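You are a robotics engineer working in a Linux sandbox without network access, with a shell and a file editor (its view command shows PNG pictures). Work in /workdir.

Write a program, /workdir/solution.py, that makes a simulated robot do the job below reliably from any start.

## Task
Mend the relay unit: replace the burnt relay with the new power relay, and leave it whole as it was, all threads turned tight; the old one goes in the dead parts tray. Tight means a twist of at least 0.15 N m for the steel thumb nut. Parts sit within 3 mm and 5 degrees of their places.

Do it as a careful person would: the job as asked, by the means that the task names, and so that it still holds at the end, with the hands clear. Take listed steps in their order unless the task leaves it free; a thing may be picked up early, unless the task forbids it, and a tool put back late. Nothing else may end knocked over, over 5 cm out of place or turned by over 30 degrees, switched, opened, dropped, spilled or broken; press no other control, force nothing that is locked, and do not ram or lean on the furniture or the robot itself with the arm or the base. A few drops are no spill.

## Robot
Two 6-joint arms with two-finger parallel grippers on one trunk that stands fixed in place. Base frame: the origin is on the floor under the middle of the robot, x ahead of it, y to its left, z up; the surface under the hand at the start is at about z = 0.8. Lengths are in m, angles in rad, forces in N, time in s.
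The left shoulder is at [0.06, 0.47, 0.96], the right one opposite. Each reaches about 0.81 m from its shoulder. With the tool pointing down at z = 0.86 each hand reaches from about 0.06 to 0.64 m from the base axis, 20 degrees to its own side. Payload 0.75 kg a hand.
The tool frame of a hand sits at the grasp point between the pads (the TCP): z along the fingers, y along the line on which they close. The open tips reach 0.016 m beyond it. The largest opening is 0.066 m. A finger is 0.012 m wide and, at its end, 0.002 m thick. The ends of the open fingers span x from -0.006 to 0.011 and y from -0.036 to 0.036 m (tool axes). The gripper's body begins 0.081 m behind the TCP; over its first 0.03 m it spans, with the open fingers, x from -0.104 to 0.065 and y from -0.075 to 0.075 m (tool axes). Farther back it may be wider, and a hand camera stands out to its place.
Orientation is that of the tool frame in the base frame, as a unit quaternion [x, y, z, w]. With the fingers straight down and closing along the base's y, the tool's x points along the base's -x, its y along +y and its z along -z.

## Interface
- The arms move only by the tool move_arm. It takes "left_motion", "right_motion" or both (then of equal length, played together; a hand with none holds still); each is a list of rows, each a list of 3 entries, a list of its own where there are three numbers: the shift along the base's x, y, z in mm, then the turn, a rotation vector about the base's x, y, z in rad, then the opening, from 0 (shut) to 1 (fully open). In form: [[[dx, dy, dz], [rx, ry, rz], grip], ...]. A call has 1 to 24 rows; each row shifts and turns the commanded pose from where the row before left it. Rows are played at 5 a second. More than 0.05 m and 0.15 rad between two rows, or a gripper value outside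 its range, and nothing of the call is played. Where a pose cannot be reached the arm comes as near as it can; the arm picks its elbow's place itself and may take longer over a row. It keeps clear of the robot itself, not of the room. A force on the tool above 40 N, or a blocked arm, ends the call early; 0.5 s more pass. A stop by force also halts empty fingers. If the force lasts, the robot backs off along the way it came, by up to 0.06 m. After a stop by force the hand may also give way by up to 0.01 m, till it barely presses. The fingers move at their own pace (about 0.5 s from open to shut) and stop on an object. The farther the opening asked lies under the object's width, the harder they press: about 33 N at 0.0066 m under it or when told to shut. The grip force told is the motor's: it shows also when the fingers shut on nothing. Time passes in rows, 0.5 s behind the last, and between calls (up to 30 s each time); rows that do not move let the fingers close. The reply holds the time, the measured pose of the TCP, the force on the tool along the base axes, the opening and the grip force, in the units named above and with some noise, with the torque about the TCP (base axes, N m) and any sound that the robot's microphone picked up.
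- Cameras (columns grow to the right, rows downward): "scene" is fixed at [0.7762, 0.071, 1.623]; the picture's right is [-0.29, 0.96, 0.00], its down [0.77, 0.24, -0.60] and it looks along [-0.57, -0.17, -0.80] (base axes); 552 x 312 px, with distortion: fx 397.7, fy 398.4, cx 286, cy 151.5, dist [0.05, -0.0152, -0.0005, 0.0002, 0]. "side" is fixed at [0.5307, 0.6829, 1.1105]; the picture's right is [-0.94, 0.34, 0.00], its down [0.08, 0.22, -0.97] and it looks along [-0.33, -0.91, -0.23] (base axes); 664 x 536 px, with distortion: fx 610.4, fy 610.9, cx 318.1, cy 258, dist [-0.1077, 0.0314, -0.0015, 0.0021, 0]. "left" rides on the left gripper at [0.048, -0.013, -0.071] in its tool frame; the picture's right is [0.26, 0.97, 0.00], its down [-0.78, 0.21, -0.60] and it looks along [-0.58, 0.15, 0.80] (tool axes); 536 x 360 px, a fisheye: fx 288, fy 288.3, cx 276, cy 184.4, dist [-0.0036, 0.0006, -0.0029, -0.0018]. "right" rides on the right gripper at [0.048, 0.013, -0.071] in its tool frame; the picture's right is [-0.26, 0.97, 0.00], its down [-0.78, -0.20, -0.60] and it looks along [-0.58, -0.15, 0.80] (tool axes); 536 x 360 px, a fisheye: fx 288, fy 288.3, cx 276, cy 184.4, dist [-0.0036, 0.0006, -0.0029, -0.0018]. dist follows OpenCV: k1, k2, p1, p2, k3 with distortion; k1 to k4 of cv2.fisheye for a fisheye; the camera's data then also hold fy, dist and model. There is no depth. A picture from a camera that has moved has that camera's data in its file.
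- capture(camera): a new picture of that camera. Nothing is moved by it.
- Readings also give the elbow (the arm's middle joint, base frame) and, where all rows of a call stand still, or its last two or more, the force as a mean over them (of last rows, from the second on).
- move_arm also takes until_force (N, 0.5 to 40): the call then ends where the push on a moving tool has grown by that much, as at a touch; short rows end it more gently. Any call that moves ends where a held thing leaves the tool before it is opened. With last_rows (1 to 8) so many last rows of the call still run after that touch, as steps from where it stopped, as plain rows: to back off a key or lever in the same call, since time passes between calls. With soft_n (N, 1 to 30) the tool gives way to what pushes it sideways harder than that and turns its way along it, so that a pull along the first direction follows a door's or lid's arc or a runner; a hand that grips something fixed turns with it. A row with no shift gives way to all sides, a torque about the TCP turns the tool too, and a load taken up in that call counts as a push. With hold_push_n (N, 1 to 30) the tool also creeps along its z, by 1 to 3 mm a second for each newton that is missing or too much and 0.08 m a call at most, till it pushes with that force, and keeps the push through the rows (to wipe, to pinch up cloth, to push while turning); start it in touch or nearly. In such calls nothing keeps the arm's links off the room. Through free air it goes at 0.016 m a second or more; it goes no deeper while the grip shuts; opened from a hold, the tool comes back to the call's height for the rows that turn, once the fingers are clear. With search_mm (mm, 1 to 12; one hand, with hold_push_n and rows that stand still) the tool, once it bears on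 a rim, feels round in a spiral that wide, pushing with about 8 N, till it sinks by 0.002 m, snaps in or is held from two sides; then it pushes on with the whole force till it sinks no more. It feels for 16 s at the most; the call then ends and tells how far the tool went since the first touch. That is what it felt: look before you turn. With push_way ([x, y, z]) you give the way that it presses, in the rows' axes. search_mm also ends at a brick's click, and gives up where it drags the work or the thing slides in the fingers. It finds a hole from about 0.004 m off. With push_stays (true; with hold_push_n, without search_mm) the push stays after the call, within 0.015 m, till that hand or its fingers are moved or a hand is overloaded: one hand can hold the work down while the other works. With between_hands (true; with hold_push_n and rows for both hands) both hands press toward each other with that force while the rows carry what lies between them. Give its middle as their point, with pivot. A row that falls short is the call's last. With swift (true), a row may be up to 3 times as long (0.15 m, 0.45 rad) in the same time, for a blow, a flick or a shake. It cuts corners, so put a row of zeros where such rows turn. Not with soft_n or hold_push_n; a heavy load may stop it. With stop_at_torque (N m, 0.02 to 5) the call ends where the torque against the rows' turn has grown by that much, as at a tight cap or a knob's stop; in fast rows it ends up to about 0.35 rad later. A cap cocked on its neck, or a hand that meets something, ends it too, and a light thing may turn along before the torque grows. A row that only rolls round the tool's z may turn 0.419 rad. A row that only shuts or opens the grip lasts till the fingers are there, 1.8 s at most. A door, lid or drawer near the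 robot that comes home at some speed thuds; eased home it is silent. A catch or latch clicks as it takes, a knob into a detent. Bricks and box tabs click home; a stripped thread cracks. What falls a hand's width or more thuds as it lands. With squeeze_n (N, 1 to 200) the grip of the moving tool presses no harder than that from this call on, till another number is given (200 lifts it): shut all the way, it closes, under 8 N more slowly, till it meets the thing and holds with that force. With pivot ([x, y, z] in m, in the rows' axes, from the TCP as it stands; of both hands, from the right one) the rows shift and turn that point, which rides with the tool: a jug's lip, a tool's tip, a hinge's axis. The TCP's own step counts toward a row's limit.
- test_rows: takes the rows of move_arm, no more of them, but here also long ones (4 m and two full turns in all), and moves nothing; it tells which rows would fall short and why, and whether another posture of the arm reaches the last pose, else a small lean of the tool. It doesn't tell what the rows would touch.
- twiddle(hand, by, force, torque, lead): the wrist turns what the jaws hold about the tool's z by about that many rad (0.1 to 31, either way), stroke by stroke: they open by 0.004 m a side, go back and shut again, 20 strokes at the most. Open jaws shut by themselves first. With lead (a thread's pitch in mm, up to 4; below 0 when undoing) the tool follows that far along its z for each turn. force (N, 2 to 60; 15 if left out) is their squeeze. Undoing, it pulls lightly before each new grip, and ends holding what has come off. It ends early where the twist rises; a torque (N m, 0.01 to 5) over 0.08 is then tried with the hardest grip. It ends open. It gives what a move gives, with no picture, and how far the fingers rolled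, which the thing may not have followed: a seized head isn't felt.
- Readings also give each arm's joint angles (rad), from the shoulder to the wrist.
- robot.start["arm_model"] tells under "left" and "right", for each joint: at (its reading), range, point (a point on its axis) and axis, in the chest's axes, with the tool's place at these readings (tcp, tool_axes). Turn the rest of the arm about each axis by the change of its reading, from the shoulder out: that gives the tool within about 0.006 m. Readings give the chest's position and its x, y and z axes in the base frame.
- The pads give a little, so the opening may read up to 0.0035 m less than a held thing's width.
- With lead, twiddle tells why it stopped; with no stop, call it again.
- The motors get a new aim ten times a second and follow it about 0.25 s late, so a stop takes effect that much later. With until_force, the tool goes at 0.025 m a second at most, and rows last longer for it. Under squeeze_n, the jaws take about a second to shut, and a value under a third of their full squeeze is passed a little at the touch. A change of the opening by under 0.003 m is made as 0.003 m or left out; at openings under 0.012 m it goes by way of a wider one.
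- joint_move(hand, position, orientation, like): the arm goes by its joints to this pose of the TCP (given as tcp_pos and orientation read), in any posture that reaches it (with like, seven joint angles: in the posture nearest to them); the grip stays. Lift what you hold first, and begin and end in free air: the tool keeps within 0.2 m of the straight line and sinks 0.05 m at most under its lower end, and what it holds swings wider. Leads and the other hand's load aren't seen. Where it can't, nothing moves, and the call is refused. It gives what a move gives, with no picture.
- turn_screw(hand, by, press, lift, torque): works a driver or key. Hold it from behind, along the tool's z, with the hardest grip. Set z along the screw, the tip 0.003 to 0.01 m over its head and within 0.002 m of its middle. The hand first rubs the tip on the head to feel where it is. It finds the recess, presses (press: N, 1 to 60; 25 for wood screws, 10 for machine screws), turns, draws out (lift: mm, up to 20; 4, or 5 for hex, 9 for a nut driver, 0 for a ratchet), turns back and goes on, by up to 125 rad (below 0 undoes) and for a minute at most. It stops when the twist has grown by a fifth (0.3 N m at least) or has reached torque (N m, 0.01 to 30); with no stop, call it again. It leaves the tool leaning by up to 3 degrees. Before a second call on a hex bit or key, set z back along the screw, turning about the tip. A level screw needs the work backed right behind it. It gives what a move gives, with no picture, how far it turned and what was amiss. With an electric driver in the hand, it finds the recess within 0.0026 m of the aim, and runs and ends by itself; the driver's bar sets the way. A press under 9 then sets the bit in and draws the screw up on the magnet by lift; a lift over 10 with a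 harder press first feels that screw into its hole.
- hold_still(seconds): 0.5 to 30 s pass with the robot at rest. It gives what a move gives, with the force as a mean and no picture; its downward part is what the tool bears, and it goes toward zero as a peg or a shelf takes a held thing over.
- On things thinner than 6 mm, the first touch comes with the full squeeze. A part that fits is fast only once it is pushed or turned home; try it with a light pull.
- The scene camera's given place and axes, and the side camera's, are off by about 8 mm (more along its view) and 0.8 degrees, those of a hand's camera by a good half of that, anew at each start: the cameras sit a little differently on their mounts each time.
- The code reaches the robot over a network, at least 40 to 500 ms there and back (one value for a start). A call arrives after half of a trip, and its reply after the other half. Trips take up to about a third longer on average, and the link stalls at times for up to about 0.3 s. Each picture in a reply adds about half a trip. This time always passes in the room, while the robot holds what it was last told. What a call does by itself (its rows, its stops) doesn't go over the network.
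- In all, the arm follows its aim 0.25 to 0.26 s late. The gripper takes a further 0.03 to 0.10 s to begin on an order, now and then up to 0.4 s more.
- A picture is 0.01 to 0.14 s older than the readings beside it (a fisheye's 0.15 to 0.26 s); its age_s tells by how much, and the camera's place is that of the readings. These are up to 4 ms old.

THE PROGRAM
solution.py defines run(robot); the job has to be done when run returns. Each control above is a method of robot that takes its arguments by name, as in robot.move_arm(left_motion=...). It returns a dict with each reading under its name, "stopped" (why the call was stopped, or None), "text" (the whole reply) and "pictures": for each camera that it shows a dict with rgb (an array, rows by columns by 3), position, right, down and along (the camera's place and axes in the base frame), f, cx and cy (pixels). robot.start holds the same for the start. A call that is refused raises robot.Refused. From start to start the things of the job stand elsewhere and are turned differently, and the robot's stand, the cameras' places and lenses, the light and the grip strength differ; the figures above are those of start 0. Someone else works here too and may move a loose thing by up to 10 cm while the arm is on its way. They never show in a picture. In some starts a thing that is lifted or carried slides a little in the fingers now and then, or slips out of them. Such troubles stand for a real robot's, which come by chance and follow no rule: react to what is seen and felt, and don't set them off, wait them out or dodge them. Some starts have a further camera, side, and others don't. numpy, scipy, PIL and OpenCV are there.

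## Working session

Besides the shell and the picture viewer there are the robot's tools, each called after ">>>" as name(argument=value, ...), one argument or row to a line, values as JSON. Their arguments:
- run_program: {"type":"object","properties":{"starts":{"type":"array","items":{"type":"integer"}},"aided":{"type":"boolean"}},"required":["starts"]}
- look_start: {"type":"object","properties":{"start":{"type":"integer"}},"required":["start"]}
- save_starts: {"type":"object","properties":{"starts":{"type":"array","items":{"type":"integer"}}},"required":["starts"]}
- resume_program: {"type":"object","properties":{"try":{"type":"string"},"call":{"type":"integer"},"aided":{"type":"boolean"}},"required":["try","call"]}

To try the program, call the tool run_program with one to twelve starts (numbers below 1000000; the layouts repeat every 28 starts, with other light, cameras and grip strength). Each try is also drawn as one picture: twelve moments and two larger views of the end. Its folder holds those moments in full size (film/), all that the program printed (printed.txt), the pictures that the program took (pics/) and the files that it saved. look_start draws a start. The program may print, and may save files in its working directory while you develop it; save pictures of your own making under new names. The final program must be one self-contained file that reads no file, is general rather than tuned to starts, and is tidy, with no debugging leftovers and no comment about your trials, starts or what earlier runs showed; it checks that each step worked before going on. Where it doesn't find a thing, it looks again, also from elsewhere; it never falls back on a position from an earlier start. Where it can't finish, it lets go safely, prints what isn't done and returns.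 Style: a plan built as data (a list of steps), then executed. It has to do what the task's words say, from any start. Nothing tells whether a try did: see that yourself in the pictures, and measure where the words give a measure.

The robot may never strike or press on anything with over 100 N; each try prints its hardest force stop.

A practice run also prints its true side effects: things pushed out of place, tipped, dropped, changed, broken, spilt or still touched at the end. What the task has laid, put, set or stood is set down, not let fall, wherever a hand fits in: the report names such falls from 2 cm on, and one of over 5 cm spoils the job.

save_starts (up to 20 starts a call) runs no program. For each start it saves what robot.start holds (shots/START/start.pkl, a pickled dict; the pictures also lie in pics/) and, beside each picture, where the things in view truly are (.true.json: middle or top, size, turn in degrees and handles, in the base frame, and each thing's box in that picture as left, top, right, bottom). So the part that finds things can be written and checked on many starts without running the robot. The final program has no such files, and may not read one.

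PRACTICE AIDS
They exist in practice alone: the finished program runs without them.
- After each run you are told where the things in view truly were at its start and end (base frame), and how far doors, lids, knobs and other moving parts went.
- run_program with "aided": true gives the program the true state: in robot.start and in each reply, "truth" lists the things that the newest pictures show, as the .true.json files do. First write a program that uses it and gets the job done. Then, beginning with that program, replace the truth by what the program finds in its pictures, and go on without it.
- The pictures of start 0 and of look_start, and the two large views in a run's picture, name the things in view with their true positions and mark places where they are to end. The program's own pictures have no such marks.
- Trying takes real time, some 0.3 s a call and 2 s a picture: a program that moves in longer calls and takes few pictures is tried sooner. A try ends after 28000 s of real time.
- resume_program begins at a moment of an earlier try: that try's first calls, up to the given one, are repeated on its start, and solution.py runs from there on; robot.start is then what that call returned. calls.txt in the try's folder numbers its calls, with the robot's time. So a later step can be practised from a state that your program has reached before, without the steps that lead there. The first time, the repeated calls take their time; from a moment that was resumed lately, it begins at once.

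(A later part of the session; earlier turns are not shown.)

```bash
cd /workdir; cat src/a_geom.py src/b_vision.py
```

```text
"""Mends the relay unit: nuts off, cover off, relays swapped, cover on, nuts tight."""
import cv2
import numpy as np
from scipy.ndimage import map_coordinates
from scipy.optimize import least_squares
from scipy.spatial.transform import Rotation

MM = 0.001
BENCH = 0.8
HANDS = ("right", "left")
UP = np.array([0.0, 0.0, 1.0])
DOWN = np.diag([-1.0, 1.0, -1.0])
inv = np.linalg.inv
norm = np.linalg.norm


class Trouble(Exception):
    """A step did not work."""


# ---------------------------------------------------------------- geometry

def rot(vector):
    return Rotation.from_rotvec(vector).as_matrix()


def rotvec(R):
    return Rotation.from_matrix(R).as_rotvec()


def spin(angle):
    return rot(UP * angle)


def pose(R=np.eye(3), p=(0, 0, 0)):
    T = np.eye(4)
    T[:3, :3], T[:3, 3] = R, p
    return T


def shift(x=0.0, y=0.0, z=0.0):
    return pose(p=(x, y, z))


def apply(T, points):
    return np.asarray(points, float) @ T[:3, :3].T + T[:3, 3]


def unit(v):
    return v / (norm(v, axis=-1, keepdims=True) + 1e-12)


def wrap(angle, period=2 * np.pi):
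    return (angle + period / 2) % period - period / 2


def heading(T):
    return np.arctan2(T[1, 0], T[0, 0])


def gap(A, B):
    """Shift and turn, in base axes, that lead from pose A to pose B."""
    return np.r_[B[:3, 3] - A[:3, 3], rotvec(B[:3, :3] @ A[:3, :3].T)]


def moved(T, step):
    return pose(rot(step[3:]) @ T[:3, :3], T[:3, 3] + step[:3])


# ---------------------------------------------------------------- pictures

def camera_pose(data):
    axes = np.array([data["right"], data["down"], data["along"]]).T
    return pose(rot(rotvec(axes)), data["position"])


class Picture:
    """A picture with its lens; `pose` is the camera's place in the base frame."""

    def __init__(self, data):
        self.rgb = data["rgb"]
        self.size = np.array(self.rgb.shape[1::-1])
        self.focal = np.array([data["f"], data.get("fy", data["f"])])
        self.centre = np.array([data["cx"], data["cy"]])
        self.dist = np.array(data.get("dist", np.zeros(5)), float)
        self.fisheye = data.get("model") == "fisheye"
        self.smooth = cv2.GaussianBlur(self.rgb.astype(np.float32), (0, 0), 0.6)
        self.pose = camera_pose(data)
        self.hidden = np.zeros(self.rgb.shape[:2], bool)

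    def project(self, points):
        """Pixels of points given in the camera's frame."""
        k, xy, z = self.dist, points[..., :2], points[..., 2:]
        if self.fisheye:
            r = norm(xy, axis=-1, keepdims=True) + 1e-12
            t = np.minimum(np.arctan2(r, z), 1.45)
            s = t * t
            flat = xy / r * t * (1 + s * (k[0] + s * (k[1] + s * (k[2] + s * k[3]))))
        else:
            flat = np.clip(xy / np.maximum(z, 1e-3), -1.2, 1.2)
            s = (flat * flat).sum(-1, keepdims=True)
            skew = 2 * (flat @ k[[3, 2]])[..., None]
            flat = flat * (1 + s * (k[0] + s * (k[1] + s * k[4])) + skew) + s * k[[3, 2]]
        return flat * self.focal + self.centre

    def pixels(self, points):
        """Pixels of points given in the base frame."""
        return self.project(apply(inv(self.pose), points))

    def rays(self, pixels):
        """Directions of pixels, in the camera's frame."""
        flat = ((np.reshape(pixels, (-1, 2)) - self.centre) / self.focal)[:, None]
        lens = cv2.fisheye if self.fisheye else cv2
        flat = lens.undistortPoints(flat, np.eye(3), self.dist)[:, 0]
        return unit(np.c_[flat, np.ones(len(flat))])

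    def on_level(self, pixels, z):
        """Where these pixels meet the level plane at height z."""
        rays, eye = self.rays(pixels) @ self.pose[:3, :3].T, self.pose[:3, 3]
        return eye + rays * (z - eye[2]) / np.minimum(rays[:, 2:], -0.02)

    def inside(self, pixels, margin=4):
        ok = ((pixels > margin) & (pixels < self.size - 1 - margin)).all(-1)
        return ok & ~self.pick(self.hidden, pixels)

    def pick(self, image, pixels):
        index = np.clip(np.rint(pixels).astype(int), 0, self.size - 1)
        return image[index[..., 1], index[..., 0]]

    def colours(self, pixels):
        where = [pixels[..., 1], pixels[..., 0]]
        return np.stack([map_coordinates(self.smooth[..., c], where, order=1, mode="nearest")
                         for c in range(3)], -1)

    def edges(self, pixels, normals, reach):
        """Offset and strength of the likeliest edge along each normal."""
        offsets = np.arange(-reach - 1, reach + 1.01, 0.5)
        lines = pixels[:, None] + normals[:, None] * offsets[:, None]
        across = (normals[:, ::-1] * [-1, 1])[:, None]
        profile = sum(self.colours(lines + across * a) for a in (-1, 0, 1)) / 3
        slope = norm(profile[:, 2:] - profile[:, :-2], axis=2)
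        before, here, after, offsets = slope[:, :-2], slope[:, 1:-1], slope[:, 2:], offsets[2:-2]
        merit = np.sqrt(here) * np.exp(-0.5 * (offsets / (0.8 * reach)) ** 2)
        merit *= (here >= before) & (here >= after)
        best = np.arange(len(pixels)), merit.argmax(1)
        bend = np.minimum(before[best] - 2 * here[best] + after[best], -1e-6)
        fine = np.clip(0.25 * (before[best] - after[best]) / bend, -0.5, 0.5)
        return offsets[best[1]] + fine, here[best] * (merit[best] > 0)

    def silhouette(self, points):
        """Mask of the convex body with these outline points (camera frame)."""
        mask = np.zeros(self.rgb.shape[:2], np.uint8)
        hull = cv2.convexHull(np.rint(self.project(points)).astype(np.int32))
        return cv2.fillConvexPoly(mask, hull, 1)

    def tint(self, name):
        """Mask of the pixels of one of the job's colours."""
        r, g, b = cv2.GaussianBlur(self.smooth, (0, 0), 0.8).transpose(2, 0, 1) + 3
        if name == "green":
            return (g > 1.04 * r) & (g > 1.08 * b) & (g > 25)
        raise KeyError(name)


def grown(mask, radius):
    disc = cv2.getStructuringElement(cv2.MORPH_ELLIPSE, (2 * radius + 1,) * 2)
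    return cv2.dilate(mask.astype(np.uint8), disc) > 0


# ---------------------------------------------------------------- shapes

class Shape:
    """Edge points and convex solids of a thing, in its own frame; drawn in mm."""

    def __init__(self, step=3.0):
        self.step = step
        self.points, self.ways, self.solids = np.zeros((0, 3)), np.zeros((0, 3)), []

    def add(self, points, ways):
        self.points = np.vstack([self.points, points * MM])
        self.ways = np.vstack([self.ways, unit(ways)])
        return self

    def line(self, a, b):
        a, way = np.array(a, float), np.subtract(b, a)
        trim = min(1 / norm(way), 0.25)
        shares = np.linspace(trim, 1 - trim, max(2, int(norm(way) / self.step)))[:, None]
        return self.add(a + shares * way, way + 0 * shares)

    def loop(self, corners):
        for i, corner in enumerate(corners):
            self.line(corners[i - 1], corner)
        return self

    def rect(self, x0, x1, y0, y1, z):
        return self.loop([(x0, y0, z), (x1, y0, z), (x1, y1, z), (x0, y1, z)])

    def ring(self, x, y, z, radius):
        count = max(12, int(2 * np.pi * radius / min(self.step, 2)))
        a = np.linspace(0, 2 * np.pi, count, endpoint=False)
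        spokes = np.c_[np.cos(a), np.sin(a), 0 * a]
        return self.add([x, y, z] + radius * spokes, np.cross(UP, spokes))

    def block(self, x0, x1, y0, y1, z0, z1):
        limits = np.array([x1, y1, z1, -x0, -y0, -z0]) * MM
        self.solids.append((np.vstack([np.eye(3), -np.eye(3)]), limits))
        return self

    def drum(self, x, y, z0, z1, radius):
        a = np.linspace(0, 2 * np.pi, 16, endpoint=False)
        spokes = np.c_[np.cos(a), np.sin(a), 0 * a]
        limits = np.r_[spokes[:, :2] @ [x, y] + radius, z1, -z0] * MM
        self.solids.append((np.vstack([spokes, UP, -UP]), limits))
        return self

    def box(self, x0, x1, y0, y1, z0, z1):
        for x in (x0, x1):
            for y in (y0, y1):
                self.line((x, y, z0), (x, y, z1))
        self.rect(x0, x1, y0, y1, z0).rect(x0, x1, y0, y1, z1)
        return self.block(x0, x1, y0, y1, z0, z1)

    def seen_from(self, eye):
        seen = np.ones(len(self.points), bool)
        for normals, limits in self.solids:
            room = limits - 0.4 * MM - self.points @ normals.T
            pace = (eye - self.points) @ normals.T
            share = room / np.where(np.abs(pace) < 1e-12, 1e-12, pace)
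            enter, leave = np.where(pace < 0, share, 0), np.where(pace >= 0, share, 1)
            seen &= np.maximum(enter.max(1), 0) >= np.minimum(leave.min(1), 1)
        return seen


def outline(picture, shape, T):
    """Visible edge points of a shape at pose T (camera frame): index, pixel, normal."""
    points = apply(T, shape.points)
    pixels = picture.project(points)
    along = picture.project(points + shape.ways @ T[:3, :3].T * 1e-4) - pixels
    seen = np.flatnonzero(shape.seen_from(inv(T)[:3, 3]) & picture.inside(pixels))
    return seen, pixels[seen], unit(along[seen, ::-1] * [1, -1])


class Fit:
    """A shape's pose fitted to the edges in one or more pictures.

    `views` pairs each picture with its camera's pose in the frame of `guess`;
    `spread` tells how far the guess may be off: shifts, then turns, in the shape's axes.
    """

    def __init__(self, shape, views, guess, spread, reaches=(8, 5, 3, 2, 2)):
        self.pose, self.score, self.count = guess, 0.0, 0
        middle = shift(*shape.points.mean(0))
        prior = 0.25 / np.square(spread)
        for reach in reaches:
            marks = []
            for picture, camera in views:
                seen, pixels, normals = outline(picture, shape, inv(camera) @ self.pose)
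                offsets, strength = picture.edges(pixels, normals, reach)
                marks.append((picture, inv(camera), shape.points[seen], normals,
                              pixels + normals * offsets[:, None], np.clip(strength / 8 - 0.4, 0, 1)))
            trust = np.concatenate([mark[5] for mark in marks])
            if len(trust) < 8:
                return
            for turn in range(4):
                misses, J = map(np.concatenate, zip(*[self.misses(middle, *m[:5]) for m in marks]))
                weights = trust / (1 + (misses / max(0.45 * reach * 0.7 ** turn, 0.5)) ** 2) ** 2
                off = gap(np.eye(4), inv(guess @ middle) @ self.pose @ middle)
                self.information = J.T @ (J * weights[:, None]) + np.diag(prior)
                step = -np.linalg.solve(self.information, J.T @ (weights * misses) + prior * off)
                self.pose = self.pose @ middle @ moved(np.eye(4), step) @ inv(middle)
        self.good = (np.abs(misses) < 1) & (trust > 0.3)
        self.score, self.count = self.good.mean(), self.good.sum()

    def misses(self, middle, picture, to_camera, points, normals, marks):
        T = to_camera @ self.pose
        seen = apply(T, points)
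        pixels = picture.project(seen)
        slopes = np.stack([((picture.project(seen + axis * 1e-5) - pixels) * normals).sum(1) / 1e-5
                           for axis in T[:3, :3].T], 1)
        J = np.c_[slopes, np.cross(points - middle[:3, 3], slopes)]
        return ((pixels - marks) * normals).sum(1), J


def best_fit(shape, views, guesses, spread, reaches=(8, 5, 3, 2, 2)):
    return max((Fit(shape, views, guess, spread, reaches) for guess in guesses), key=lambda fit: fit.score)


def finger_edges(width):
    """The sharp edges of both fingers that the hand's camera sees, in the tool frame."""
    shape = Shape(2.0)
    for side in (-1, 1):
        y, flip = side * width / MM / 2, np.array([1, side, 1])
        near, far = np.array([9.13, y, 16.1]), np.array([-1.37, y, 15.9])
        shape.line(near, far)
        shape.line(near, near + 27 * flip * [0.174, 0.513, -1])
        shape.line(far, far + 37 * flip * [-0.353, 0.096, -1])
    return shape


def finger_mask(picture, mount, width, margin):
    """The pixels that the fingers cover."""
    sections = np.array([[(9.3, 0, 16.2), (9.3, 2, 16.2), (-1.5, 2, 16), (-1.5, 0, 16)],
                         [(16.5, 3.9, -25), (16.5, 22, -25), (-16, 22, -25), (-16, 3.9, -25)],
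                         [(25, 10, -66), (25, 45, -66), (-31, 45, -66), (-31, 7.8, -66)]])
    shares, mask = np.linspace(0, 1, 6)[:, None, None, None], 0
    for side in (-1, 1):
        finger = (sections * MM + [0, width / 2, 0]) * [1, side, 1]
        for corners in (finger[:2].reshape(-1, 3), finger[1:].reshape(-1, 3)):
            hull = (corners[:, None] * shares + corners * (1 - shares)).reshape(-1, 3)
            mask = mask | picture.silhouette(apply(inv(mount), hull))
    return grown(mask, margin)


def find_mount(shots, mount):
    """Where the camera sits on its hand, from the fingers in its pictures."""
    shapes = [finger_edges(shot.width) for shot in shots]
    for span, step, blur in ((18, 2.0, 3.0), (3, 0.75, 1.2)):
        ticks = np.arange(-span, span + 0.01, step) * MM
        tries = np.stack(np.meshgrid(ticks, ticks, ticks), -1).reshape(-1, 3)
        merit = 0
        for shot, shape in zip(shots, shapes):
            grey = np.log(cv2.GaussianBlur(shot.smooth.mean(2), (0, 0), blur) + 15)
            slopes = np.dstack([cv2.Sobel(grey, cv2.CV_32F, 1, 0), cv2.Sobel(grey, cv2.CV_32F, 0, 1)])
            seen, _, normals = outline(shot, shape, inv(mount))
            points = apply(inv(mount), shape.points[seen[::2]]) - (tries @ mount[:3, :3])[:, None]
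            across = (shot.pick(slopes, shot.project(points)) * normals[::2]).sum(-1)
            merit = merit + np.minimum(np.abs(across) * blur, 1.5).sum(1)
        mount = shift(*tries[merit.argmax()]) @ mount
    views = [(shot, mount) for shot in shots]
    fit = Fit(shapes[0], views, np.eye(4), [0.003] * 3 + [0.003] * 3, (4, 3, 2, 2))
    return inv(fit.pose) @ mount, fit.score


STUDS = [(-70, 12), (70, 12)]
COMPASS = [(0, 0, 0), (1, 0, 0), (-1, 0, 0), (0, 1, 0), (0, -1, 0)]


def cover_shape(nuts):
    """The cover on its base, with a nut on each of these studs."""
    shape = Shape().box(-90, 90, -60, 60, 24, 85).rect(-22, 22, -50, -38, 85.2)
    shape.rect(-23, 23, -6.2, 6.2, 104.8).rect(-23.5, 23.5, -6.2, 6.2, 85.1)
    shape.block(-23, 23, -6, 6, 85, 104.6).block(-90, 90, -60, 60, 0, 25)
    for x, y in STUDS:
        if (x, y) in nuts:
            shape.ring(x, y, 99.9, 11.6).ring(x, y, 99.9, 3.3).drum(x, y, 85, 100, 11.6)
        else:
            shape.ring(x, y, 85.1, 4)
    return shape


def nut_shape():
    shape = Shape(1.5).ring(0, 0, 15, 11.6).ring(0, 0, 15, 3.4).ring(0, 0, 4.7, 11.8)
    return shape.drum(0, 0, 5, 15, 11.6)


def blobs(mask, least):
    """The pixels of each patch of a mask, largest first."""
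    count, labels, stats, _ = cv2.connectedComponentsWithStats(mask.astype(np.uint8))
    order = [i for i in np.argsort(-stats[:, 4]) if i and stats[i, 4] >= least]
    return [np.argwhere(labels == i)[:, ::-1].astype(float) for i in order]


def spot_cover(picture, shape, lift=0.0):
    """The cover's pose from the green in a picture, wherever it is; None if it does not show."""
    green = picture.tint("green") & ~picture.hidden
    green = cv2.morphologyEx(green.astype(np.uint8), cv2.MORPH_OPEN, np.ones((3, 3)))
    hull, guesses = Shape(10).box(-90, 90, -60, 60, 24, 85).points, []
    merit = np.where(picture.hidden, 0, green * 2.0 - 1)
    for blob in blobs(green, 150)[:2]:
        x, y, _ = np.median(picture.on_level(blob, BENCH + lift + 0.07), 0)
        for turn in np.radians(np.arange(0, 180, 10)):
            def overlap(place):
                T = inv(picture.pose) @ pose(spin(turn), place)
                return (merit * picture.silhouette(apply(T, hull))).sum()
            place = np.array([x, y, BENCH + lift])
            for stride in (0.024, 0.012, 0.006, 0.003):
                place = max((place + stride * np.array(way) for way in COMPASS), key=overlap)
            guesses.append((overlap(place), turn, place))
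    guesses = [pose(spin(turn + flip), place) for flip in (0, np.pi)
               for _, turn, place in sorted(guesses, key=lambda guess: -guess[0])[:3]]
    spread = [0.01, 0.01, 0.003, 0.01, 0.01, 0.1]
    return best_fit(shape, [(picture, picture.pose)], guesses, spread, (5, 3, 2, 2)) if guesses else None


def align_cover(picture, T):
    """Shifts a rough pose of the cover (camera frame) onto the green in the picture."""
    green = np.where(picture.hidden, 0, picture.tint("green") * 2 - 1).astype(np.float32)[::2, ::2]
    hull, best = Shape(10).box(-90, 90, -60, 60, 24, 85).points, (-np.inf,)
    for scale in (0.92, 0.96, 1, 1.04, 1.08):
        for turn in (-0.14, -0.07, 0, 0.07, 0.14):
            guess = pose(T[:3, :3] @ spin(turn), T[:3, 3] * scale)
            mask = np.zeros(np.add(green.shape, 80), np.uint8)
            corners = np.rint(picture.project(apply(guess, hull)) / 2 + 40).astype(np.int32)
            cv2.fillConvexPoly(mask, cv2.convexHull(corners), 1)
            match = cv2.matchTemplate(mask.astype(np.float32), green, cv2.TM_CCORR)
            _, merit, _, place = cv2.minMaxLoc(match)
            if merit > best[0]:
                best = merit, guess, 80 - 2 * np.array(place)
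    _, guess, pixels = best
    middle = apply(guess, [0, 0, 0.085])
    ray = picture.rays(picture.project(middle) + pixels)[0]
    return pose(rot(np.cross(unit(middle), ray))) @ guess



SOCKETS = [(-48, -28), (0, -28), (48, -28)]


def add_relay(shape, x=0, y=0, z=0, label=True):
    """A relay whose pins end at this place."""
    shape.rect(x - 13.7, x + 13.7, y - 11.8, y + 11.8, z + 45)
    for dx in (-13.8, 13.8):
        for dy in (-11.8, 11.8):
            shape.line((x + dx, y + dy, z + 10), (x + dx, y + dy, z + 44))
    if label:
        shape.rect(x - 11, x + 11, y - 9, y + 9, z + 45.1)
    return shape.block(x - 13.8, x + 13.8, y - 11.8, y + 11.8, z + 9, z + 45)


def relay_shape(label=True):
    shape = add_relay(Shape(1.5), label=label).rect(-14, 14, -12, 12, 9)
    for x in (-7, 7):
        for y in (-8.5, -3.5, 3.5, 8.5):
            shape.line((x, y, 0), (x, y, 9))
    return shape


def open_shape(contents):
    """The unit without its cover; each socket is empty or holds a good or a burnt relay."""
    shape = Shape().rect(-85.1, 85.1, -55.1, 55.1, 29.2).block(-90, 90, -60, 60, 0, 24)
    shape.rect(-41, 13, 23, 45, 70.6).block(-41, 13, 23, 45, 29, 70.6).block(-30, 2, 15, 53, 35, 63)
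    for x in (26, 45):
        shape.ring(x, 34, 57.1, 5.4).drum(x, 34, 29, 57, 7.5)
    for x, y in STUDS:
        shape.drum(x, y, 29, 97, 4)
    for (x, y), content in zip(SOCKETS, contents):
        shape.box(x - 15, x + 15, y - 15, y + 15, 29.2, 41)
        if content != "empty":
            add_relay(shape, x, y, 32, content == "good")
        else:
            for dx in (-7, 7):
                for dy in (-6, 6):
                    shape.rect(x + dx - 1, x + dx + 1, y + dy - 3, y + dy + 3, 41.1)
    return shape
```

```bash
cd /workdir; cat src/c_arm.py src/d_cal.py
```

```text
# ---------------------------------------------------------------- arms

class Arm:
    """One arm, moved by true poses: joint offsets and friction are made up for."""

    JOINTS = [0, 1, 3, 4, 5, 6]
    HAND, REACH = 0.2, 0.598
    SLACK = np.array([4.0, 0.0, 8.0, 3.6, 3.2, 4.0]) * 1e-3

    def __init__(self, link, hand):
        self.link, self.hand = link, hand
        start = link.reply
        model = start["arm_model"][hand]
        chest = np.array(start["chest position"])
        self.zero = np.array(model["at"])[self.JOINTS]
        self.points = np.array(model["point"])[self.JOINTS] + chest
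        self.axes = unit(np.array(model["axis"])[self.JOINTS])
        self.limits = np.array(model["range"])[self.JOINTS]
        self.home = pose(rot(rotvec(np.array(model["tool_axes"]).T)), model["tcp"] + chest)
        self.shoulder = self.points[1]
        self.offsets = np.zeros(6)
        self.lag = np.zeros(6)
        self.grip = 1.0
        self.axis = self.read_pose()[:3, 2]
        self.read_mount = inv(self.read_pose()) @ camera_pose(start["pictures"][hand])
        self.mount = self.read_mount.copy()

    def read(self, name):
        return np.array(self.link.reply[self.hand + "_" + name])

    def read_pose(self):
        return pose(Rotation.from_quat(self.read("orientation")).as_matrix(), self.read("tcp_pos"))

    @property
    def width(self):
        return float(self.read("gripper_width"))

    def chain(self, q):
        """Tool pose and Jacobian at these joint angles."""
        T, points, axes = np.eye(4), np.zeros((6, 3)), np.zeros((6, 3))
        for j, R in enumerate(rot(self.axes * (q - self.zero)[:, None])):
            points[j], axes[j] = apply(T, self.points[j]), T[:3, :3] @ self.axes[j]
            T = T @ pose(R, self.points[j] - R @ self.points[j])
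        T = T @ self.home
        return T, np.c_[np.cross(axes, T[:3, 3] - points), axes].T

    def solve(self, T, q):
        """Joint angles near q for a tool pose, and what they fall short by."""
        for _ in range(40):
            now, J = self.chain(q)
            error = gap(now, T)
            if np.abs(error).max() < 1e-5:
                break
            step = np.linalg.solve(J.T @ J + 1e-5 * np.eye(6), J.T @ error)
            q = q + step * min(1.0, 0.4 / np.abs(step).max())
        return q, np.abs(error).max()

    def joints(self, read_pose=None):
        seed = self.read("joint angles")[self.JOINTS]
        return self.solve(self.read_pose() if read_pose is None else read_pose, seed)[0]

    @property
    def tool(self):
        return self.chain(self.joints() + self.offsets)[0]

    def slack(self, T):
        """Half the dead band of each joint; the shoulder's grows with its load."""
        slack = self.SLACK.copy()
        slack[1] = 0.0013 + 0.0215 * norm((T[:3, 3] - self.shoulder)[:2])
        return slack

    def bearing(self, point):
        """Direction from the shoulder to a point, seen from above."""
        return np.arctan2(point[1] - self.shoulder[1], point[0] - self.shoulder[0])

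    def stretch(self, T):
        return norm(apply(T, [0, 0, -self.HAND]) - self.shoulder)

    def leaned(self, T, pivot=None, axis=None):
        """This pose, leaned about the pivot just enough to bring it within reach."""
        pivot = shift(*(T[:3, 3] if pivot is None else pivot))
        inward = spin(self.bearing(T[:3, 3]))[:, 1] * -1
        axis = inward if axis is None else axis * np.sign(axis @ inward)
        for angle in np.arange(0, 0.8, 0.005):
            leaned = pivot @ pose(rot(axis * angle)) @ inv(pivot) @ T
            if self.stretch(leaned) < self.REACH:
                return leaned
        raise Trouble(f"the {self.hand} hand does not reach there")

    def roll_at(self, T):
        """The wrist's roll at this pose."""
        seed = np.array([self.zero[0], 0, 1.2, 0, 1.3, 0])
        turned = self.bearing(T[:3, 3]) - self.bearing(self.home[:3, 3])
        seed[0] += turned * self.axes[0, 2]
        seed[5] = rotvec(self.chain(seed)[0][:3, :3].T @ T[:3, :3])[2]
        return wrap(self.solve(T, seed)[0][5] - self.offsets[5])

    def route(self, goal, step, detour=0.0):
        """Poses and joint readings along the straight line, unwinding the wrist if need be."""
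        q, start = self.joints(), self.tool
        way = gap(start, goal @ pose(spin(-detour)))
        count = int(max(norm(way[:3]) / step, (norm(way[3:]) + abs(detour)) / 0.11)) + 1
        route = []
        for share in np.arange(1, count + 1) / count:
            T = moved(start, way * share) @ pose(spin(detour * share))
            q = self.solve(T, q + self.offsets)[0] - self.offsets
            route.append((T, q))
        if abs(q[5]) > np.pi and not detour:
            return self.route(goal, step, wrap(q[5]) - self.joints()[5])
        return route

    def follow(self, goal, step=0.025, **options):
        """Moves once along the straight line to a true pose."""
        route, q = self.route(goal, step), self.joints()
        lag, aims, count = self.lag, [q + self.lag], len(route)
        for T, joints in route:
            last, q = q, joints
            lag = np.clip(lag + 10 * (q - last), -self.slack(T), self.slack(T))
            aims.append(q + lag)
        poses = [self.chain(aim)[0] for aim in aims]
        steps = [gap(a, b) for a, b in zip(poses, poses[1:])]
        steps[-1:] = [steps[-1] * 0.65, steps[-1] * 0.35] if count > 1 else steps[-1:]
        reply = self.play(steps + [np.zeros(6)], **options)
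        self.note_lag(lag, q - self.joints(), self.slack(goal))
        return reply

    def slide(self, way, step=0.025, **options):
        """Shifts the tool without a turn of its aim, which is the steadier kind of move."""
        q = self.joints()
        T, J = self.chain(q + self.offsets)
        slack, to_joints = self.slack(T), inv(J)[:, :3]
        count = int(norm(way) / step) + 1
        aims = np.outer(np.arange(1, count + 1) / count, way)
        wanted = aims.copy()
        for _ in range(200):
            lags = self.lag + aims @ to_joints.T
            aims += 0.3 * (wanted - (lags - np.clip(lags, -slack, slack)) @ J[:3].T)
        steps = np.diff(np.vstack([np.zeros(3), aims, aims[-1]]), axis=0)
        reply = self.play(np.c_[steps, 0 * steps], **options)
        lag = np.clip(lags[-1], -slack, slack)
        self.note_lag(lag, q + lags[-1] - lag - self.joints(), slack)
        return reply

    def note_lag(self, lag, short, slack):
        """Keeps where each joint rests in its dead band; one that was dragged is at the edge."""
        dragged = np.abs(lag) > 0.99 * slack
        self.lag = np.clip(lag + np.where(dragged, 0.2, 1.0) * short, -slack, slack)

    def go(self, goal, within=0.004, **options):
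        """Moves to a true pose and corrects until the tool is that near to it."""
        self.follow(goal, **options)
        for _ in range(2):
            if within < 0.004 and norm(gap(self.tool, goal)[3:]) > 0.012:
                self.follow(goal)
        return self.settle(goal[:3, 3], within)

    def settle(self, point, within):
        for _ in range(10):
            way = point - self.tool[:3, 3]
            if norm(way * [1, 1, 0.5]) < within:
                break
            self.slide(way)
        return norm(point - self.tool[:3, 3])

    def set_grip(self, width, **options):
        self.grip = float(np.clip(width / 0.066, 0, 1))
        return self.play(np.zeros((2, 6)), **options)

    def shoot(self, masked=True):
        """A picture of the hand's camera, with its true place and the fingers masked."""
        shot = Picture(self.link.robot.capture(camera=self.hand)["pictures"][self.hand])
        shot.joints = self.joints(shot.pose @ inv(self.read_mount))
        shot.width = self.width
        return self.place(shot) if masked else shot

    def place(self, shot):
        shot.pose = self.chain(shot.joints + self.offsets)[0] @ self.mount
        shot.hidden = finger_mask(shot, self.mount, shot.width, 3)
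        return shot

    def rolls(self, angle, rise=0.0, pace=0.4):
        """Steps that roll the wrist alone, by this angle about the tool's z."""
        count = int(abs(angle) / pace) + 1
        return [np.r_[UP * rise, self.axis * angle] / count] * count

    def find_axis(self, end):
        """Rolls half a turn, up to this wrist angle, to learn the axis of the commanded pose."""
        self.axis = self.read_pose()[:3, 2]
        self.play(self.rolls(end - np.sign(end) * np.pi - self.joints()[5]))
        before = self.read_pose()[:3, 2]
        self.play(self.rolls(np.sign(end) * np.pi))
        self.axis = unit(self.axis + (self.read_pose()[:3, 2] - before) / 2)

    def play(self, steps, **options):
        rows = []
        for step in steps:
            turn = 0.41 if norm(np.cross(step[3:], self.axis)) < 1e-6 else 0.145
            parts = int(max(norm(step[:3]) / 0.048, norm(step[3:]) / turn)) + 1
            rows += [[(step[:3] / parts / MM).tolist(), (step[3:] / parts).tolist(), self.grip]] * parts
            self.axis = rot(step[3:]) @ self.axis
        for first in range(0, len(rows), 24):
            motion = {self.hand + "_motion": rows[first:first + 24]}
            reply = self.link.call("move_arm", **motion, **options)
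            if reply["stopped"]:
                self.axis = self.read_pose()[:3, 2]
                break
        return reply


class Link:
    """The line to the robot; it keeps the newest readings."""

    def __init__(self, robot):
        self.robot, self.reply = robot, robot.start

    def call(self, control, **arguments):
        self.reply = getattr(self.robot, control)(**arguments)
        return self.reply


def calibrate(arm, sightings, anchor, anchor_spread):
    """Fits the joint offsets and the camera's turn to sightings of the standing unit.

    A sighting is (joint readings, the unit's pose in the camera's frame).
    Returns the unit's pose.
    """
    mount, tips, top = arm.mount, shift(0.004, 0, 0.008), shift(z=0.07)

    def unpack(x):
        return (x[:6], tips @ moved(np.eye(4), x[6:12]) @ inv(tips) @ mount,
                anchor @ pose(spin(x[14]), [x[12], x[13], 0]))

    def misses(x):
        offsets, new_mount, place = unpack(x)
        rows = [gap(place @ top, arm.chain(q + offsets)[0] @ new_mount @ seen @ top)
                / ([0.0007] * 3 + [0.004] * 3) for q, seen in sightings]
        spread = [0.04, 0.015, 0.015, 0.06, 0.03, 0.05] + [0.0003] * 3 + [0.005] * 3
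        return np.r_[np.ravel(rows), x / (spread + anchor_spread)]

    x = np.r_[arm.offsets, np.zeros(9)]
    result = least_squares(misses, x, loss="soft_l1", x_scale=0.01, max_nfev=25)
    arm.offsets, arm.mount, place = unpack(result.x)
    return place, np.abs(result.fun[:-15]).reshape(-1, 6).max(1)
```

```bash
cd /workdir; for f in dev/dbg.py dev/x.py dev/lib.py dev/e4.py dev/e6.py dev/truth.py dev/an18.py grid.py; do echo "#### $f"; cat $f; done
```

```text
#### dev/dbg.py

# ---- development helpers
import pickle,os
np.set_printoptions(precision=2, suppress=True, linewidth=200)
_f=open('log.txt','a')
def P(*a): print(*a,file=_f); _f.flush()
def draw(pic,shape,T,sc=2,gam=0.7,im=None,col=(0,255,255)):
    if im is None: im=cv2.resize((255*(pic.rgb/255.)**gam).astype(np.uint8),None,fx=sc,fy=sc,interpolation=cv2.INTER_CUBIC)
    if shape is not None:
        for u in outline(pic,shape,T)[1]: cv2.circle(im,tuple(np.round(((u+0.5)*sc-0.5)*16).astype(int).tolist()),14,col,-1,cv2.LINE_AA,4)
    return im
def save(name,im): cv2.imwrite(name+'.png',np.ascontiguousarray(im[...,::-1]))
def things(r,name): return [t for t in r['truth'] if t['name']==name and 'centre' in t]
def show(A,tag=''):
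    r=A.link.reply; h=A.hand
    P(tag,'t',r['time'],'p',A.tool[:3,3]*1000,'F',r[h+'_force'],'T',r[h+'_wrist_torque'],'w',r[h+'_gripper_width'],r[h+'_grip_force'],'roll',r[h+'_joint angles'][6],r['stopped'],extra(r))
def extra(r):
    return [l for l in r['text'].split('\n') if not l.startswith(('time:','left_','right_','chest ','left joints','right joints'))]
def keep(name,**k): pickle.dump(k,open(name+'.pkl','wb'))
def armstate(A): return {k:v for k,v in A.__dict__.items() if k!='link'}
def restore(L,d):
    A=Arm.__new__(Arm); A.__dict__.update(d); A.link=L; return A
#### dev/x.py
def tr(robot,name,cam='right'):
    r=robot.capture(camera=cam)
    return [(n[:5],t['centre'],t['yaw'],t['tilt']) for n in name for t in things(r,n)]
def snap(A,tag):
    A.link.call('hold_still',seconds=0.5); s=A.shoot(); keep(tag,d=s.__dict__); return s
def held(A,s,G,tag,label=True):
    sh=relay_shape(label); f=Fit(sh,[(s,A.mount)],G,[0.003,0.001,0.003,0.01,0.06,0.01],(12,8,5,3,2,2)); P(tag,'held',gap(G,f.pose)*1000,f.score,f.count)
    save(tag+'h',draw(s,sh,inv(A.mount)@f.pose)); return f.pose
def see_open(A,s,U,c,tag,H=None):
    if H is not None: s.hidden|=grown(s.silhouette(apply(inv(A.mount)@H,relay_shape().points)),4)
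    sh=open_shape(c); f=Fit(sh,[(s,s.pose)],U,[0.005]*2+[0.002,0.008,0.008,0.05],(12,8,5,3,2,2)); P(tag,'open',gap(U,f.pose)*1000,f.score,f.count)
    save(tag,draw(s,sh,inv(s.pose)@f.pose)); return f.pose
def see(A,s,sh,T,spread,tag,cam=None):
    cam=s.pose if cam is None else cam
    f=Fit(sh,[(s,cam)],T,spread,(12,8,5,3,2,2)); P(tag,gap(T,f.pose)*1000,'%.2f'%f.score,f.count)
    save(tag,draw(s,sh,inv(cam)@f.pose)); return f.pose
def hide(A,s,sh,H): s.hidden|=grown(s.silhouette(apply(inv(A.mount)@H,sh.points)),4)
def inhand(A,s,sh,H,spread,tag):
    d=A.tool[2,:3]*-1
    f=best_fit(sh,[(s,A.mount)],[shift(*d*k*MM)@H for k in(0,2.5,5,7.5,10,12.5)],spread); P(tag,gap(H,f.pose)*1000,'%.2f'%f.score,f.count)
    save(tag,draw(s,sh,inv(A.mount)@f.pose)); return f.pose
#### dev/lib.py
import glob,os,pickle,sys
_cwd=os.getcwd(); os.chdir('/tmp')
for f in sorted(glob.glob('/workdir/src/[a-y]_*.py'))+['/workdir/dev/dbg.py']: exec(compile(open(f).read(),f,'exec'))
os.chdir(_cwd)
def pic(path):
    s=Picture.__new__(Picture); s.__dict__.update(pickle.load(open('/workdir/runs/'+path+'.pkl','rb'))['d']); return s
def sheet(ims,n,f='/workdir/v/a.png'):
    ims=list(ims); H=max(i.shape[0] for i in ims); W=max(i.shape[1] for i in ims)
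    ims=[np.pad(i,((0,H-i.shape[0]),(0,W-i.shape[1]),(0,0))) for i in ims]
    while len(ims)%n: ims.append(np.zeros_like(ims[0]))
    cv2.imwrite(f,np.ascontiguousarray(np.vstack([np.hstack(ims[i:i+n]) for i in range(0,len(ims),n)])[...,::-1]))
def ortho(s,T,z,x0,x1,y0,y1,sc=5,gam=0.7,grid=10):
    X,Y=np.meshgrid(np.arange(x0,x1,1/sc),np.arange(y1,y0,-1/sc))
    uv=s.pixels(apply(T,np.stack([X,Y,X*0+z],-1)*MM)).astype(np.float32)
    im=cv2.remap((255*(s.rgb/255.)**gam).astype(np.uint8),uv[...,0],uv[...,1],cv2.INTER_CUBIC)
    if grid:
        for x in range(int(np.ceil(x0/grid))*grid,int(x1),grid):
            for y in range(int(np.ceil(y0/grid))*grid,int(y1),grid): cv2.circle(im,(int((x-x0)*sc),int((y1-y)*sc)),2 if x==0 or y==0 else 1,(255,0,255),-1)
    return im
class Fixed(Shape):
    cnt=None
    def add(self,p,w):
        self.n=getattr(self,'n',[])+[len(p)]; return Shape.add(self,p,w)
    def line(self,a,b):
        if self.cnt is None: return Shape.line(self,a,b)
        a,way=np.array(a,float),np.subtract(b,a); trim=min(1/norm(way),0.25); sh=np.linspace(trim,1-trim,self.cnt[len(getattr(self,'n',[]))])[:,None]
        return self.add(a+sh*way,way+0*sh)
    def ring(self,x,y,z,r):
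        if self.cnt is None: return Shape.ring(self,x,y,z,r)
        a=np.linspace(0,2*np.pi,self.cnt[len(getattr(self,'n',[]))],endpoint=False); sp=np.c_[np.cos(a),np.sin(a),0*a]
        return self.add([x,y,z]+r*sp,np.cross(UP,sp))
def bundle(make,par,obs,step=2,reaches=(6,5,4,3,2,2,2),free=None,prior=2.,spread=[0.001]*3+[0.004]*3):
    """obs: [pic, T(thing in base)]"""
    def mk(p,cnt):
        m=Fixed(step); m.cnt=cnt; make(m,p); return m
    cnt=mk(par,None).n; names=free or list(par); par=dict(par); par0=dict(par); G0=[o[1].copy() for o in obs]
    for reach in reaches:
        m=mk(par,cnt); dP=[(mk({**par,k:par[k]+0.01},cnt).points-m.points)/0.01 for k in names]
        H=np.eye(len(names))*0.1/prior**2; b=H@np.array([par[k]-par0[k] for k in names]); sc=[]
        for o,g in zip(obs,G0):
            s=o[0]; f=Fit(m,[(s,s.pose)],g if reach>3 else o[1],spread,(reach,reach)); o[1]=f.pose; T=inv(s.pose)@f.pose; sc.append(f.score)
            i,px,n=outline(s,m,T); off,st=s.edges(px,n,reach); r,J=f.misses(np.eye(4),s,inv(s.pose),m.points[i],n,px+n*off[:,None])
            w=np.clip(st/8-0.4,0,1)/(1+(r/max(0.35*reach,0.6))**2)**2
            K=np.stack([(d[i]*J[:,:3]).sum(1) for d in dP],1); W=np.diag(0.25/np.square(spread))
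            A=J.T@(J*w[:,None])+W; Bm=J.T@(K*w[:,None]); e=gap(np.eye(4),inv(g)@f.pose)
            H+=K.T@(K*w[:,None])-Bm.T@np.linalg.solve(A,Bm); b+=K.T@(w*r)-Bm.T@np.linalg.solve(A,J.T@(w*r)+W@e)
        x=-np.linalg.solve(H,b)
        for k,v in zip(names,x): par[k]+=v
    sd=0.4*np.sqrt(np.diag(inv(H)))
    print(np.round(sc,2),' '.join('%s=%.2f(%.2f)'%(k,par[k],s_) for k,s_ in zip(names,sd)))
    return par,mk(par,cnt)
#### dev/e4.py
def survey(A,U):
    A.grip=0.6; shots=[]
    for dx,dy,z,roll,lean in((-0.06,0,0.99,0,0),(-0.05,0,0.96,1.2,0),(-0.05,0,0.97,-1.2,0),(-0.09,0,1.0,0.3,0.3),(-0.02,0,0.98,-0.5,-0.25),(-0.03,0,0.95,0,0)):
        R=spin(roll); G=pose(R@rot([0,lean,0])@DOWN,np.r_[U[:2,3],z]+R@[dx,dy,0])
        A.follow(G); A.link.call('hold_still',seconds=0.5); shots.append(A.shoot(False))
    A.mount,score=find_mount(shots,A.mount); P('mount',gap(A.read_mount,A.mount)*1000,score)
    shape=cover_shape(STUDS); S=[]
    for i,s in enumerate(shots):
        A.place(s); f=Fit(shape,[(s,np.eye(4))],align_cover(s,inv(s.pose)@U),[0.02]*3+[0.2]*3,(10,6,4,2.5,2)); P(i,f.score,f.count)
        im=draw(s,shape,f.pose,1); im[s.hidden]//=2; save('cal%d'%i,im)
        if f.score>0.6: S.append((s.joints,f.pose))
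    U,res=calibrate(A,S,U,[0.001,0.001,0.02]); P('cal',np.degrees(A.offsets),gap(A.read_mount,A.mount)*1000,res)
    return U
def see_cover(A,U,nuts,tag):
    A.link.call('hold_still',seconds=0.5); s=A.shoot(); shape=cover_shape(nuts)
    f=Fit(shape,[(s,s.pose)],U,[0.003]*3+[0.004,0.004,0.02]); P(tag,'cover',gap(U,f.pose)*1000,f.score,f.count)
    save(tag,draw(s,shape,inv(s.pose)@f.pose)); return f.pose
def nuts(robot):
    return [(t['centre'],t['yaw'],t['tilt']) for t in things(robot.capture(camera='scene'),'steel thumb nut')]
def run(robot):
    L=Link(robot); A=Arm(L,'right'); B=Arm(L,'left')
    u=things(robot.start,'relay unit')[0]; U=pose(spin(np.radians(u['yaw'])),u['centre'][:2]+[0.8])
    B.follow(pose(DOWN,[0.25,0.4,1.08]))
    U=survey(A,U)
    n=apply(U,[0.07,0.012,0]); G=pose(DOWN,n+UP*0.125); A.grip=0.6
    A.go(G,0.002); U=see_cover(A,U,STUDS,'n1'); n=apply(U,[0.07,0.012,0.1])
    P(A.go(pose(DOWN,n+UP*0.004),0.0005)); show(A,'at nut'); U=see_cover(A,U,STUDS,'n2')
    keep('s1',A=armstate(A),B=armstate(B),U=U)
    for i in range(6):
        L.call('twiddle',hand='right',by=-12,force=15,lead=-1); show(A,'tw'); P(nuts(robot)); robot.capture(camera='right')
        if 'come off' in L.reply['text'] or L.reply['right_grip_force']>3: break
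    A.grip=0 if L.reply['right_grip_force']>3 else 0.6
    A.slide(UP*0.04); show(A,'up'); robot.capture(camera='right'); robot.capture(camera='side')
#### dev/e6.py
def tr(robot,name,cam='right'):
    return [(t['centre'],t['yaw'],t['tilt']) for t in things(robot.capture(camera=cam),name)]
def level(A,p,tol=0.0006):
    T=A.tool; A.go(pose(rot(np.cross(T[:3,2],-UP))@T[:3,:3],p),tol)
def see_cover(A,U,nuts,tag):
    A.link.call('hold_still',seconds=0.5); s=A.shoot(); shape=cover_shape(nuts)
    f=Fit(shape,[(s,s.pose)],U,[0.005]*2+[0.001,0.004,0.004,0.05],(12,8,5,3,2,2)); P(tag,'cover',gap(U,f.pose)*1000,f.score,f.count)
    save(tag,draw(s,shape,inv(s.pose)@f.pose)); return f.pose
def down(A,p,z):
    A.go(pose(DOWN,[p[0],p[1],0.97])); A.go(pose(DOWN,[p[0],p[1],z+0.01]),0.002); show(A,'over')
    for i in range(8):
        z0=A.tool[2,3]; A.slide(-UP*0.003); show(A,'d')
        if z0-A.tool[2,3]<0.0012 and A.read('force')[2]>3: break
    A.set_grip(0.04); A.slide(UP*0.06)
def run(robot):
    d=pickle.load(open('/workdir/runs/015_start15/s2.pkl','rb')); L=Link(robot); A=restore(L,d['A']); U=d['U']
    A.slide(UP*0.04); A.play(A.rolls(3.4)); down(A,[0.27,-0.41],0.818); P(tr(robot,'steel thumb nut'))
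    A.go(pose(DOWN,[0.27,-0.41,0.97]))
    n=apply(U,[-0.07,0.012,0.1]); A.go(pose(DOWN,n+[-0.03,0,0.05])); U=see_cover(A,U,STUDS[:1],'a')
    A.go(pose(DOWN,n+UP*0.025)); A.find_axis(2.7); U=see_cover(A,U,STUDS[:1],'b'); n=apply(U,[-0.07,0.012,0.1]); z=0.903
    level(A,np.r_[n[:2],z])
    for i in range(9):
        P('tilt',A.tool[:2,2]*1000,'err',(A.tool[:3,3]-np.r_[n[:2],z])*1000)
        A.settle(np.r_[n[:2],z],0.001)
        A.grip=0.; A.play([np.zeros(6)]*3+A.rolls(-5.5,0.00086)); z+=0.00086; show(A,'t')
        if i<8: A.grip=0.5; A.play([np.zeros(6)]*3+A.rolls(5.5))
    for i in range(4): A.slide(UP*0.002); show(A,'pull')
    P(tr(robot,'steel thumb nut'),tr(robot,'relay unit'))
    A.slide(UP*0.06); A.play(A.rolls(3.4)); down(A,[0.33,-0.41],0.818); P(tr(robot,'steel thumb nut'))
    A.go(pose(DOWN,[0.33,-0.41,0.97])); A.grip=0.5
    R=spin(heading(U)+np.pi/2)@DOWN
    for k,(off,RR) in enumerate((([-0.04,-0.05,0.06],R),([-0.04,0.03,0.06],R))):
        A.go(pose(RR,apply(U,[0,0,0.1])+off)); U=see_cover(A,U,[],'c%d'%k)
    R=spin(heading(U)+np.pi)@DOWN
    A.go(pose(R,apply(U,[0,0,0.14]))); U=see_cover(A,U,[],'d'); A.go(pose(R,apply(U,[0,0,0.105])),0.0007); U=see_cover(A,U,[],'e')
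    A.set_grip(0); show(A,'gripped'); keep('s3',A=armstate(A),B=d['B'],U=U); P(tr(robot,'unit cover'))
    for i in range(5): A.slide(UP*0.004); show(A,'lift')
    P(tr(robot,'unit cover')); A.slide(UP*0.08); show(A,'lift');P(tr(robot,'unit cover','side'))
    A.go(pose(R,[0.36,-0.56,1.0])); P(tr(robot,'unit cover')); A.go(pose(R,[0.36,-0.56,0.895]))
    for i in range(8):
        z0=A.tool[2,3]; A.slide(-UP*0.004); show(A,'d')
        if z0-A.tool[2,3]<0.0015 and A.read('force')[2]>1: break
    A.set_grip(0.04); A.slide(UP*0.1); P(tr(robot,'unit cover'))
    A.grip=1.0
    for k,(dx,dy,z,roll) in enumerate(((-0.06,0,0.98,0),(-0.03,0,0.93,0),(-0.03,0,0.93,1.57),(-0.03,0,0.93,-1.57),(-0.03,0,0.95,2.9))):
        R=spin(roll); A.go(pose(R@DOWN,np.r_[U[:2,3],z]+R@[dx,dy,0])); L.call('hold_still',seconds=0.5); s=A.shoot(); keep('in%d'%k,d=s.__dict__)
    A.go(pose(DOWN,[0.3,-0.35,1.05]))
    for c in('scene','side'): r=robot.capture(camera=c); P([t for t in r['truth'] if 'relay' in t['name'] or 'unit' in t['name']])
    keep('s4',A=armstate(A),B=d['B'],U=U)
#### dev/truth.py
import json,pickle,numpy as np
def things(s):
    T={}
    for c in ['scene','right','left','side']:
        try: t=json.load(open(f'/workdir/shots/{s}/pics/000_{c}.true.json'))
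        except: continue
        for x in t['things']:
            if 'centre' in x and 'size' in x:
                T.setdefault(x['name'],[])
                if x['centre'] not in [y['centre'] for y in T[x['name']]]: T[x['name']].append(x)
    return T
if __name__=='__main__':
    SR=np.array([.06,-.47]); SL=np.array([.06,.47])
    f=lambda x:'%.3f/%.3f'%(np.linalg.norm(np.array(x['centre'][:2])-SR),np.linalg.norm(np.array(x['centre'][:2])-SL))
    print('R/L  nutL nutR unit relay holder tray')
    for s in range(28):
        T=things(s); n=sorted(T['steel thumb nut'],key=lambda x:-x['centre'][1])
        print(s,f(n[0]),f(n[1]),f(T['relay unit'][0]),f(T['power relay'][0])[:5],f(T['relay holder'][0])[:5],f(T['dead parts tray'][0]) if 'dead parts tray' in T else '',T['relay unit'][0]['yaw'])
#### dev/an18.py
exec(open('/workdir/dev/lib.py').read())
sys.path.insert(0,'/workdir/dev'); import truth,time
sh=cover_shape(STUDS)
for st in list(range(40))+[1040,1041,2042,3043,54044,65045,76046,987047]:
    d=pickle.load(open(f'/workdir/shots/{st}/start.pkl','rb')); s=Picture(d['pictures']['scene']); u=truth.things(st)['relay unit'][0]; t=time.time()
    f=spot_cover(s,sh); print(st,'%.2f %d'%(f.score,f.count),((f.pose[:2,3]-u['centre'][:2])*1000).round(),'%.0f'%np.degrees(wrap(heading(f.pose)-np.radians(u['yaw']))),'%.1f'%(time.time()-t),end=' | ')
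class L: reply=d
A=Arm(L,'right'); print(A.axes,A.zero,[A.roll_at(pose(spin(a)@DOWN,[0.36,-0.47,0.9])) for a in(0,1,2,3,-3,-1)])
#### grid.py
import sys,numpy as np,cv2
from PIL import Image
out=sys.argv[1]; n=int(sys.argv[2]); sc=float(sys.argv[3]); fs=sys.argv[4:]
ims=[]
for f in fs:
    im=np.array(Image.open(f).convert('RGB'))
    im=cv2.resize(im,None,fx=sc,fy=sc,interpolation=cv2.INTER_CUBIC)
    cv2.putText(im,f.split('/')[-1][:-4],(3,15),0,0.55,(255,255,0),1); ims.append(im)
H=max(i.shape[0] for i in ims); W=max(i.shape[1] for i in ims)
ims=[np.pad(i,((0,H-i.shape[0]),(0,W-i.shape[1]),(0,0))) for i in ims]
while len(ims)%n: ims.append(np.zeros_like(ims[0]))
Image.fromarray(np.vstack([np.hstack(ims[i:i+n]) for i in range(0,len(ims),n)])).save(out)
```

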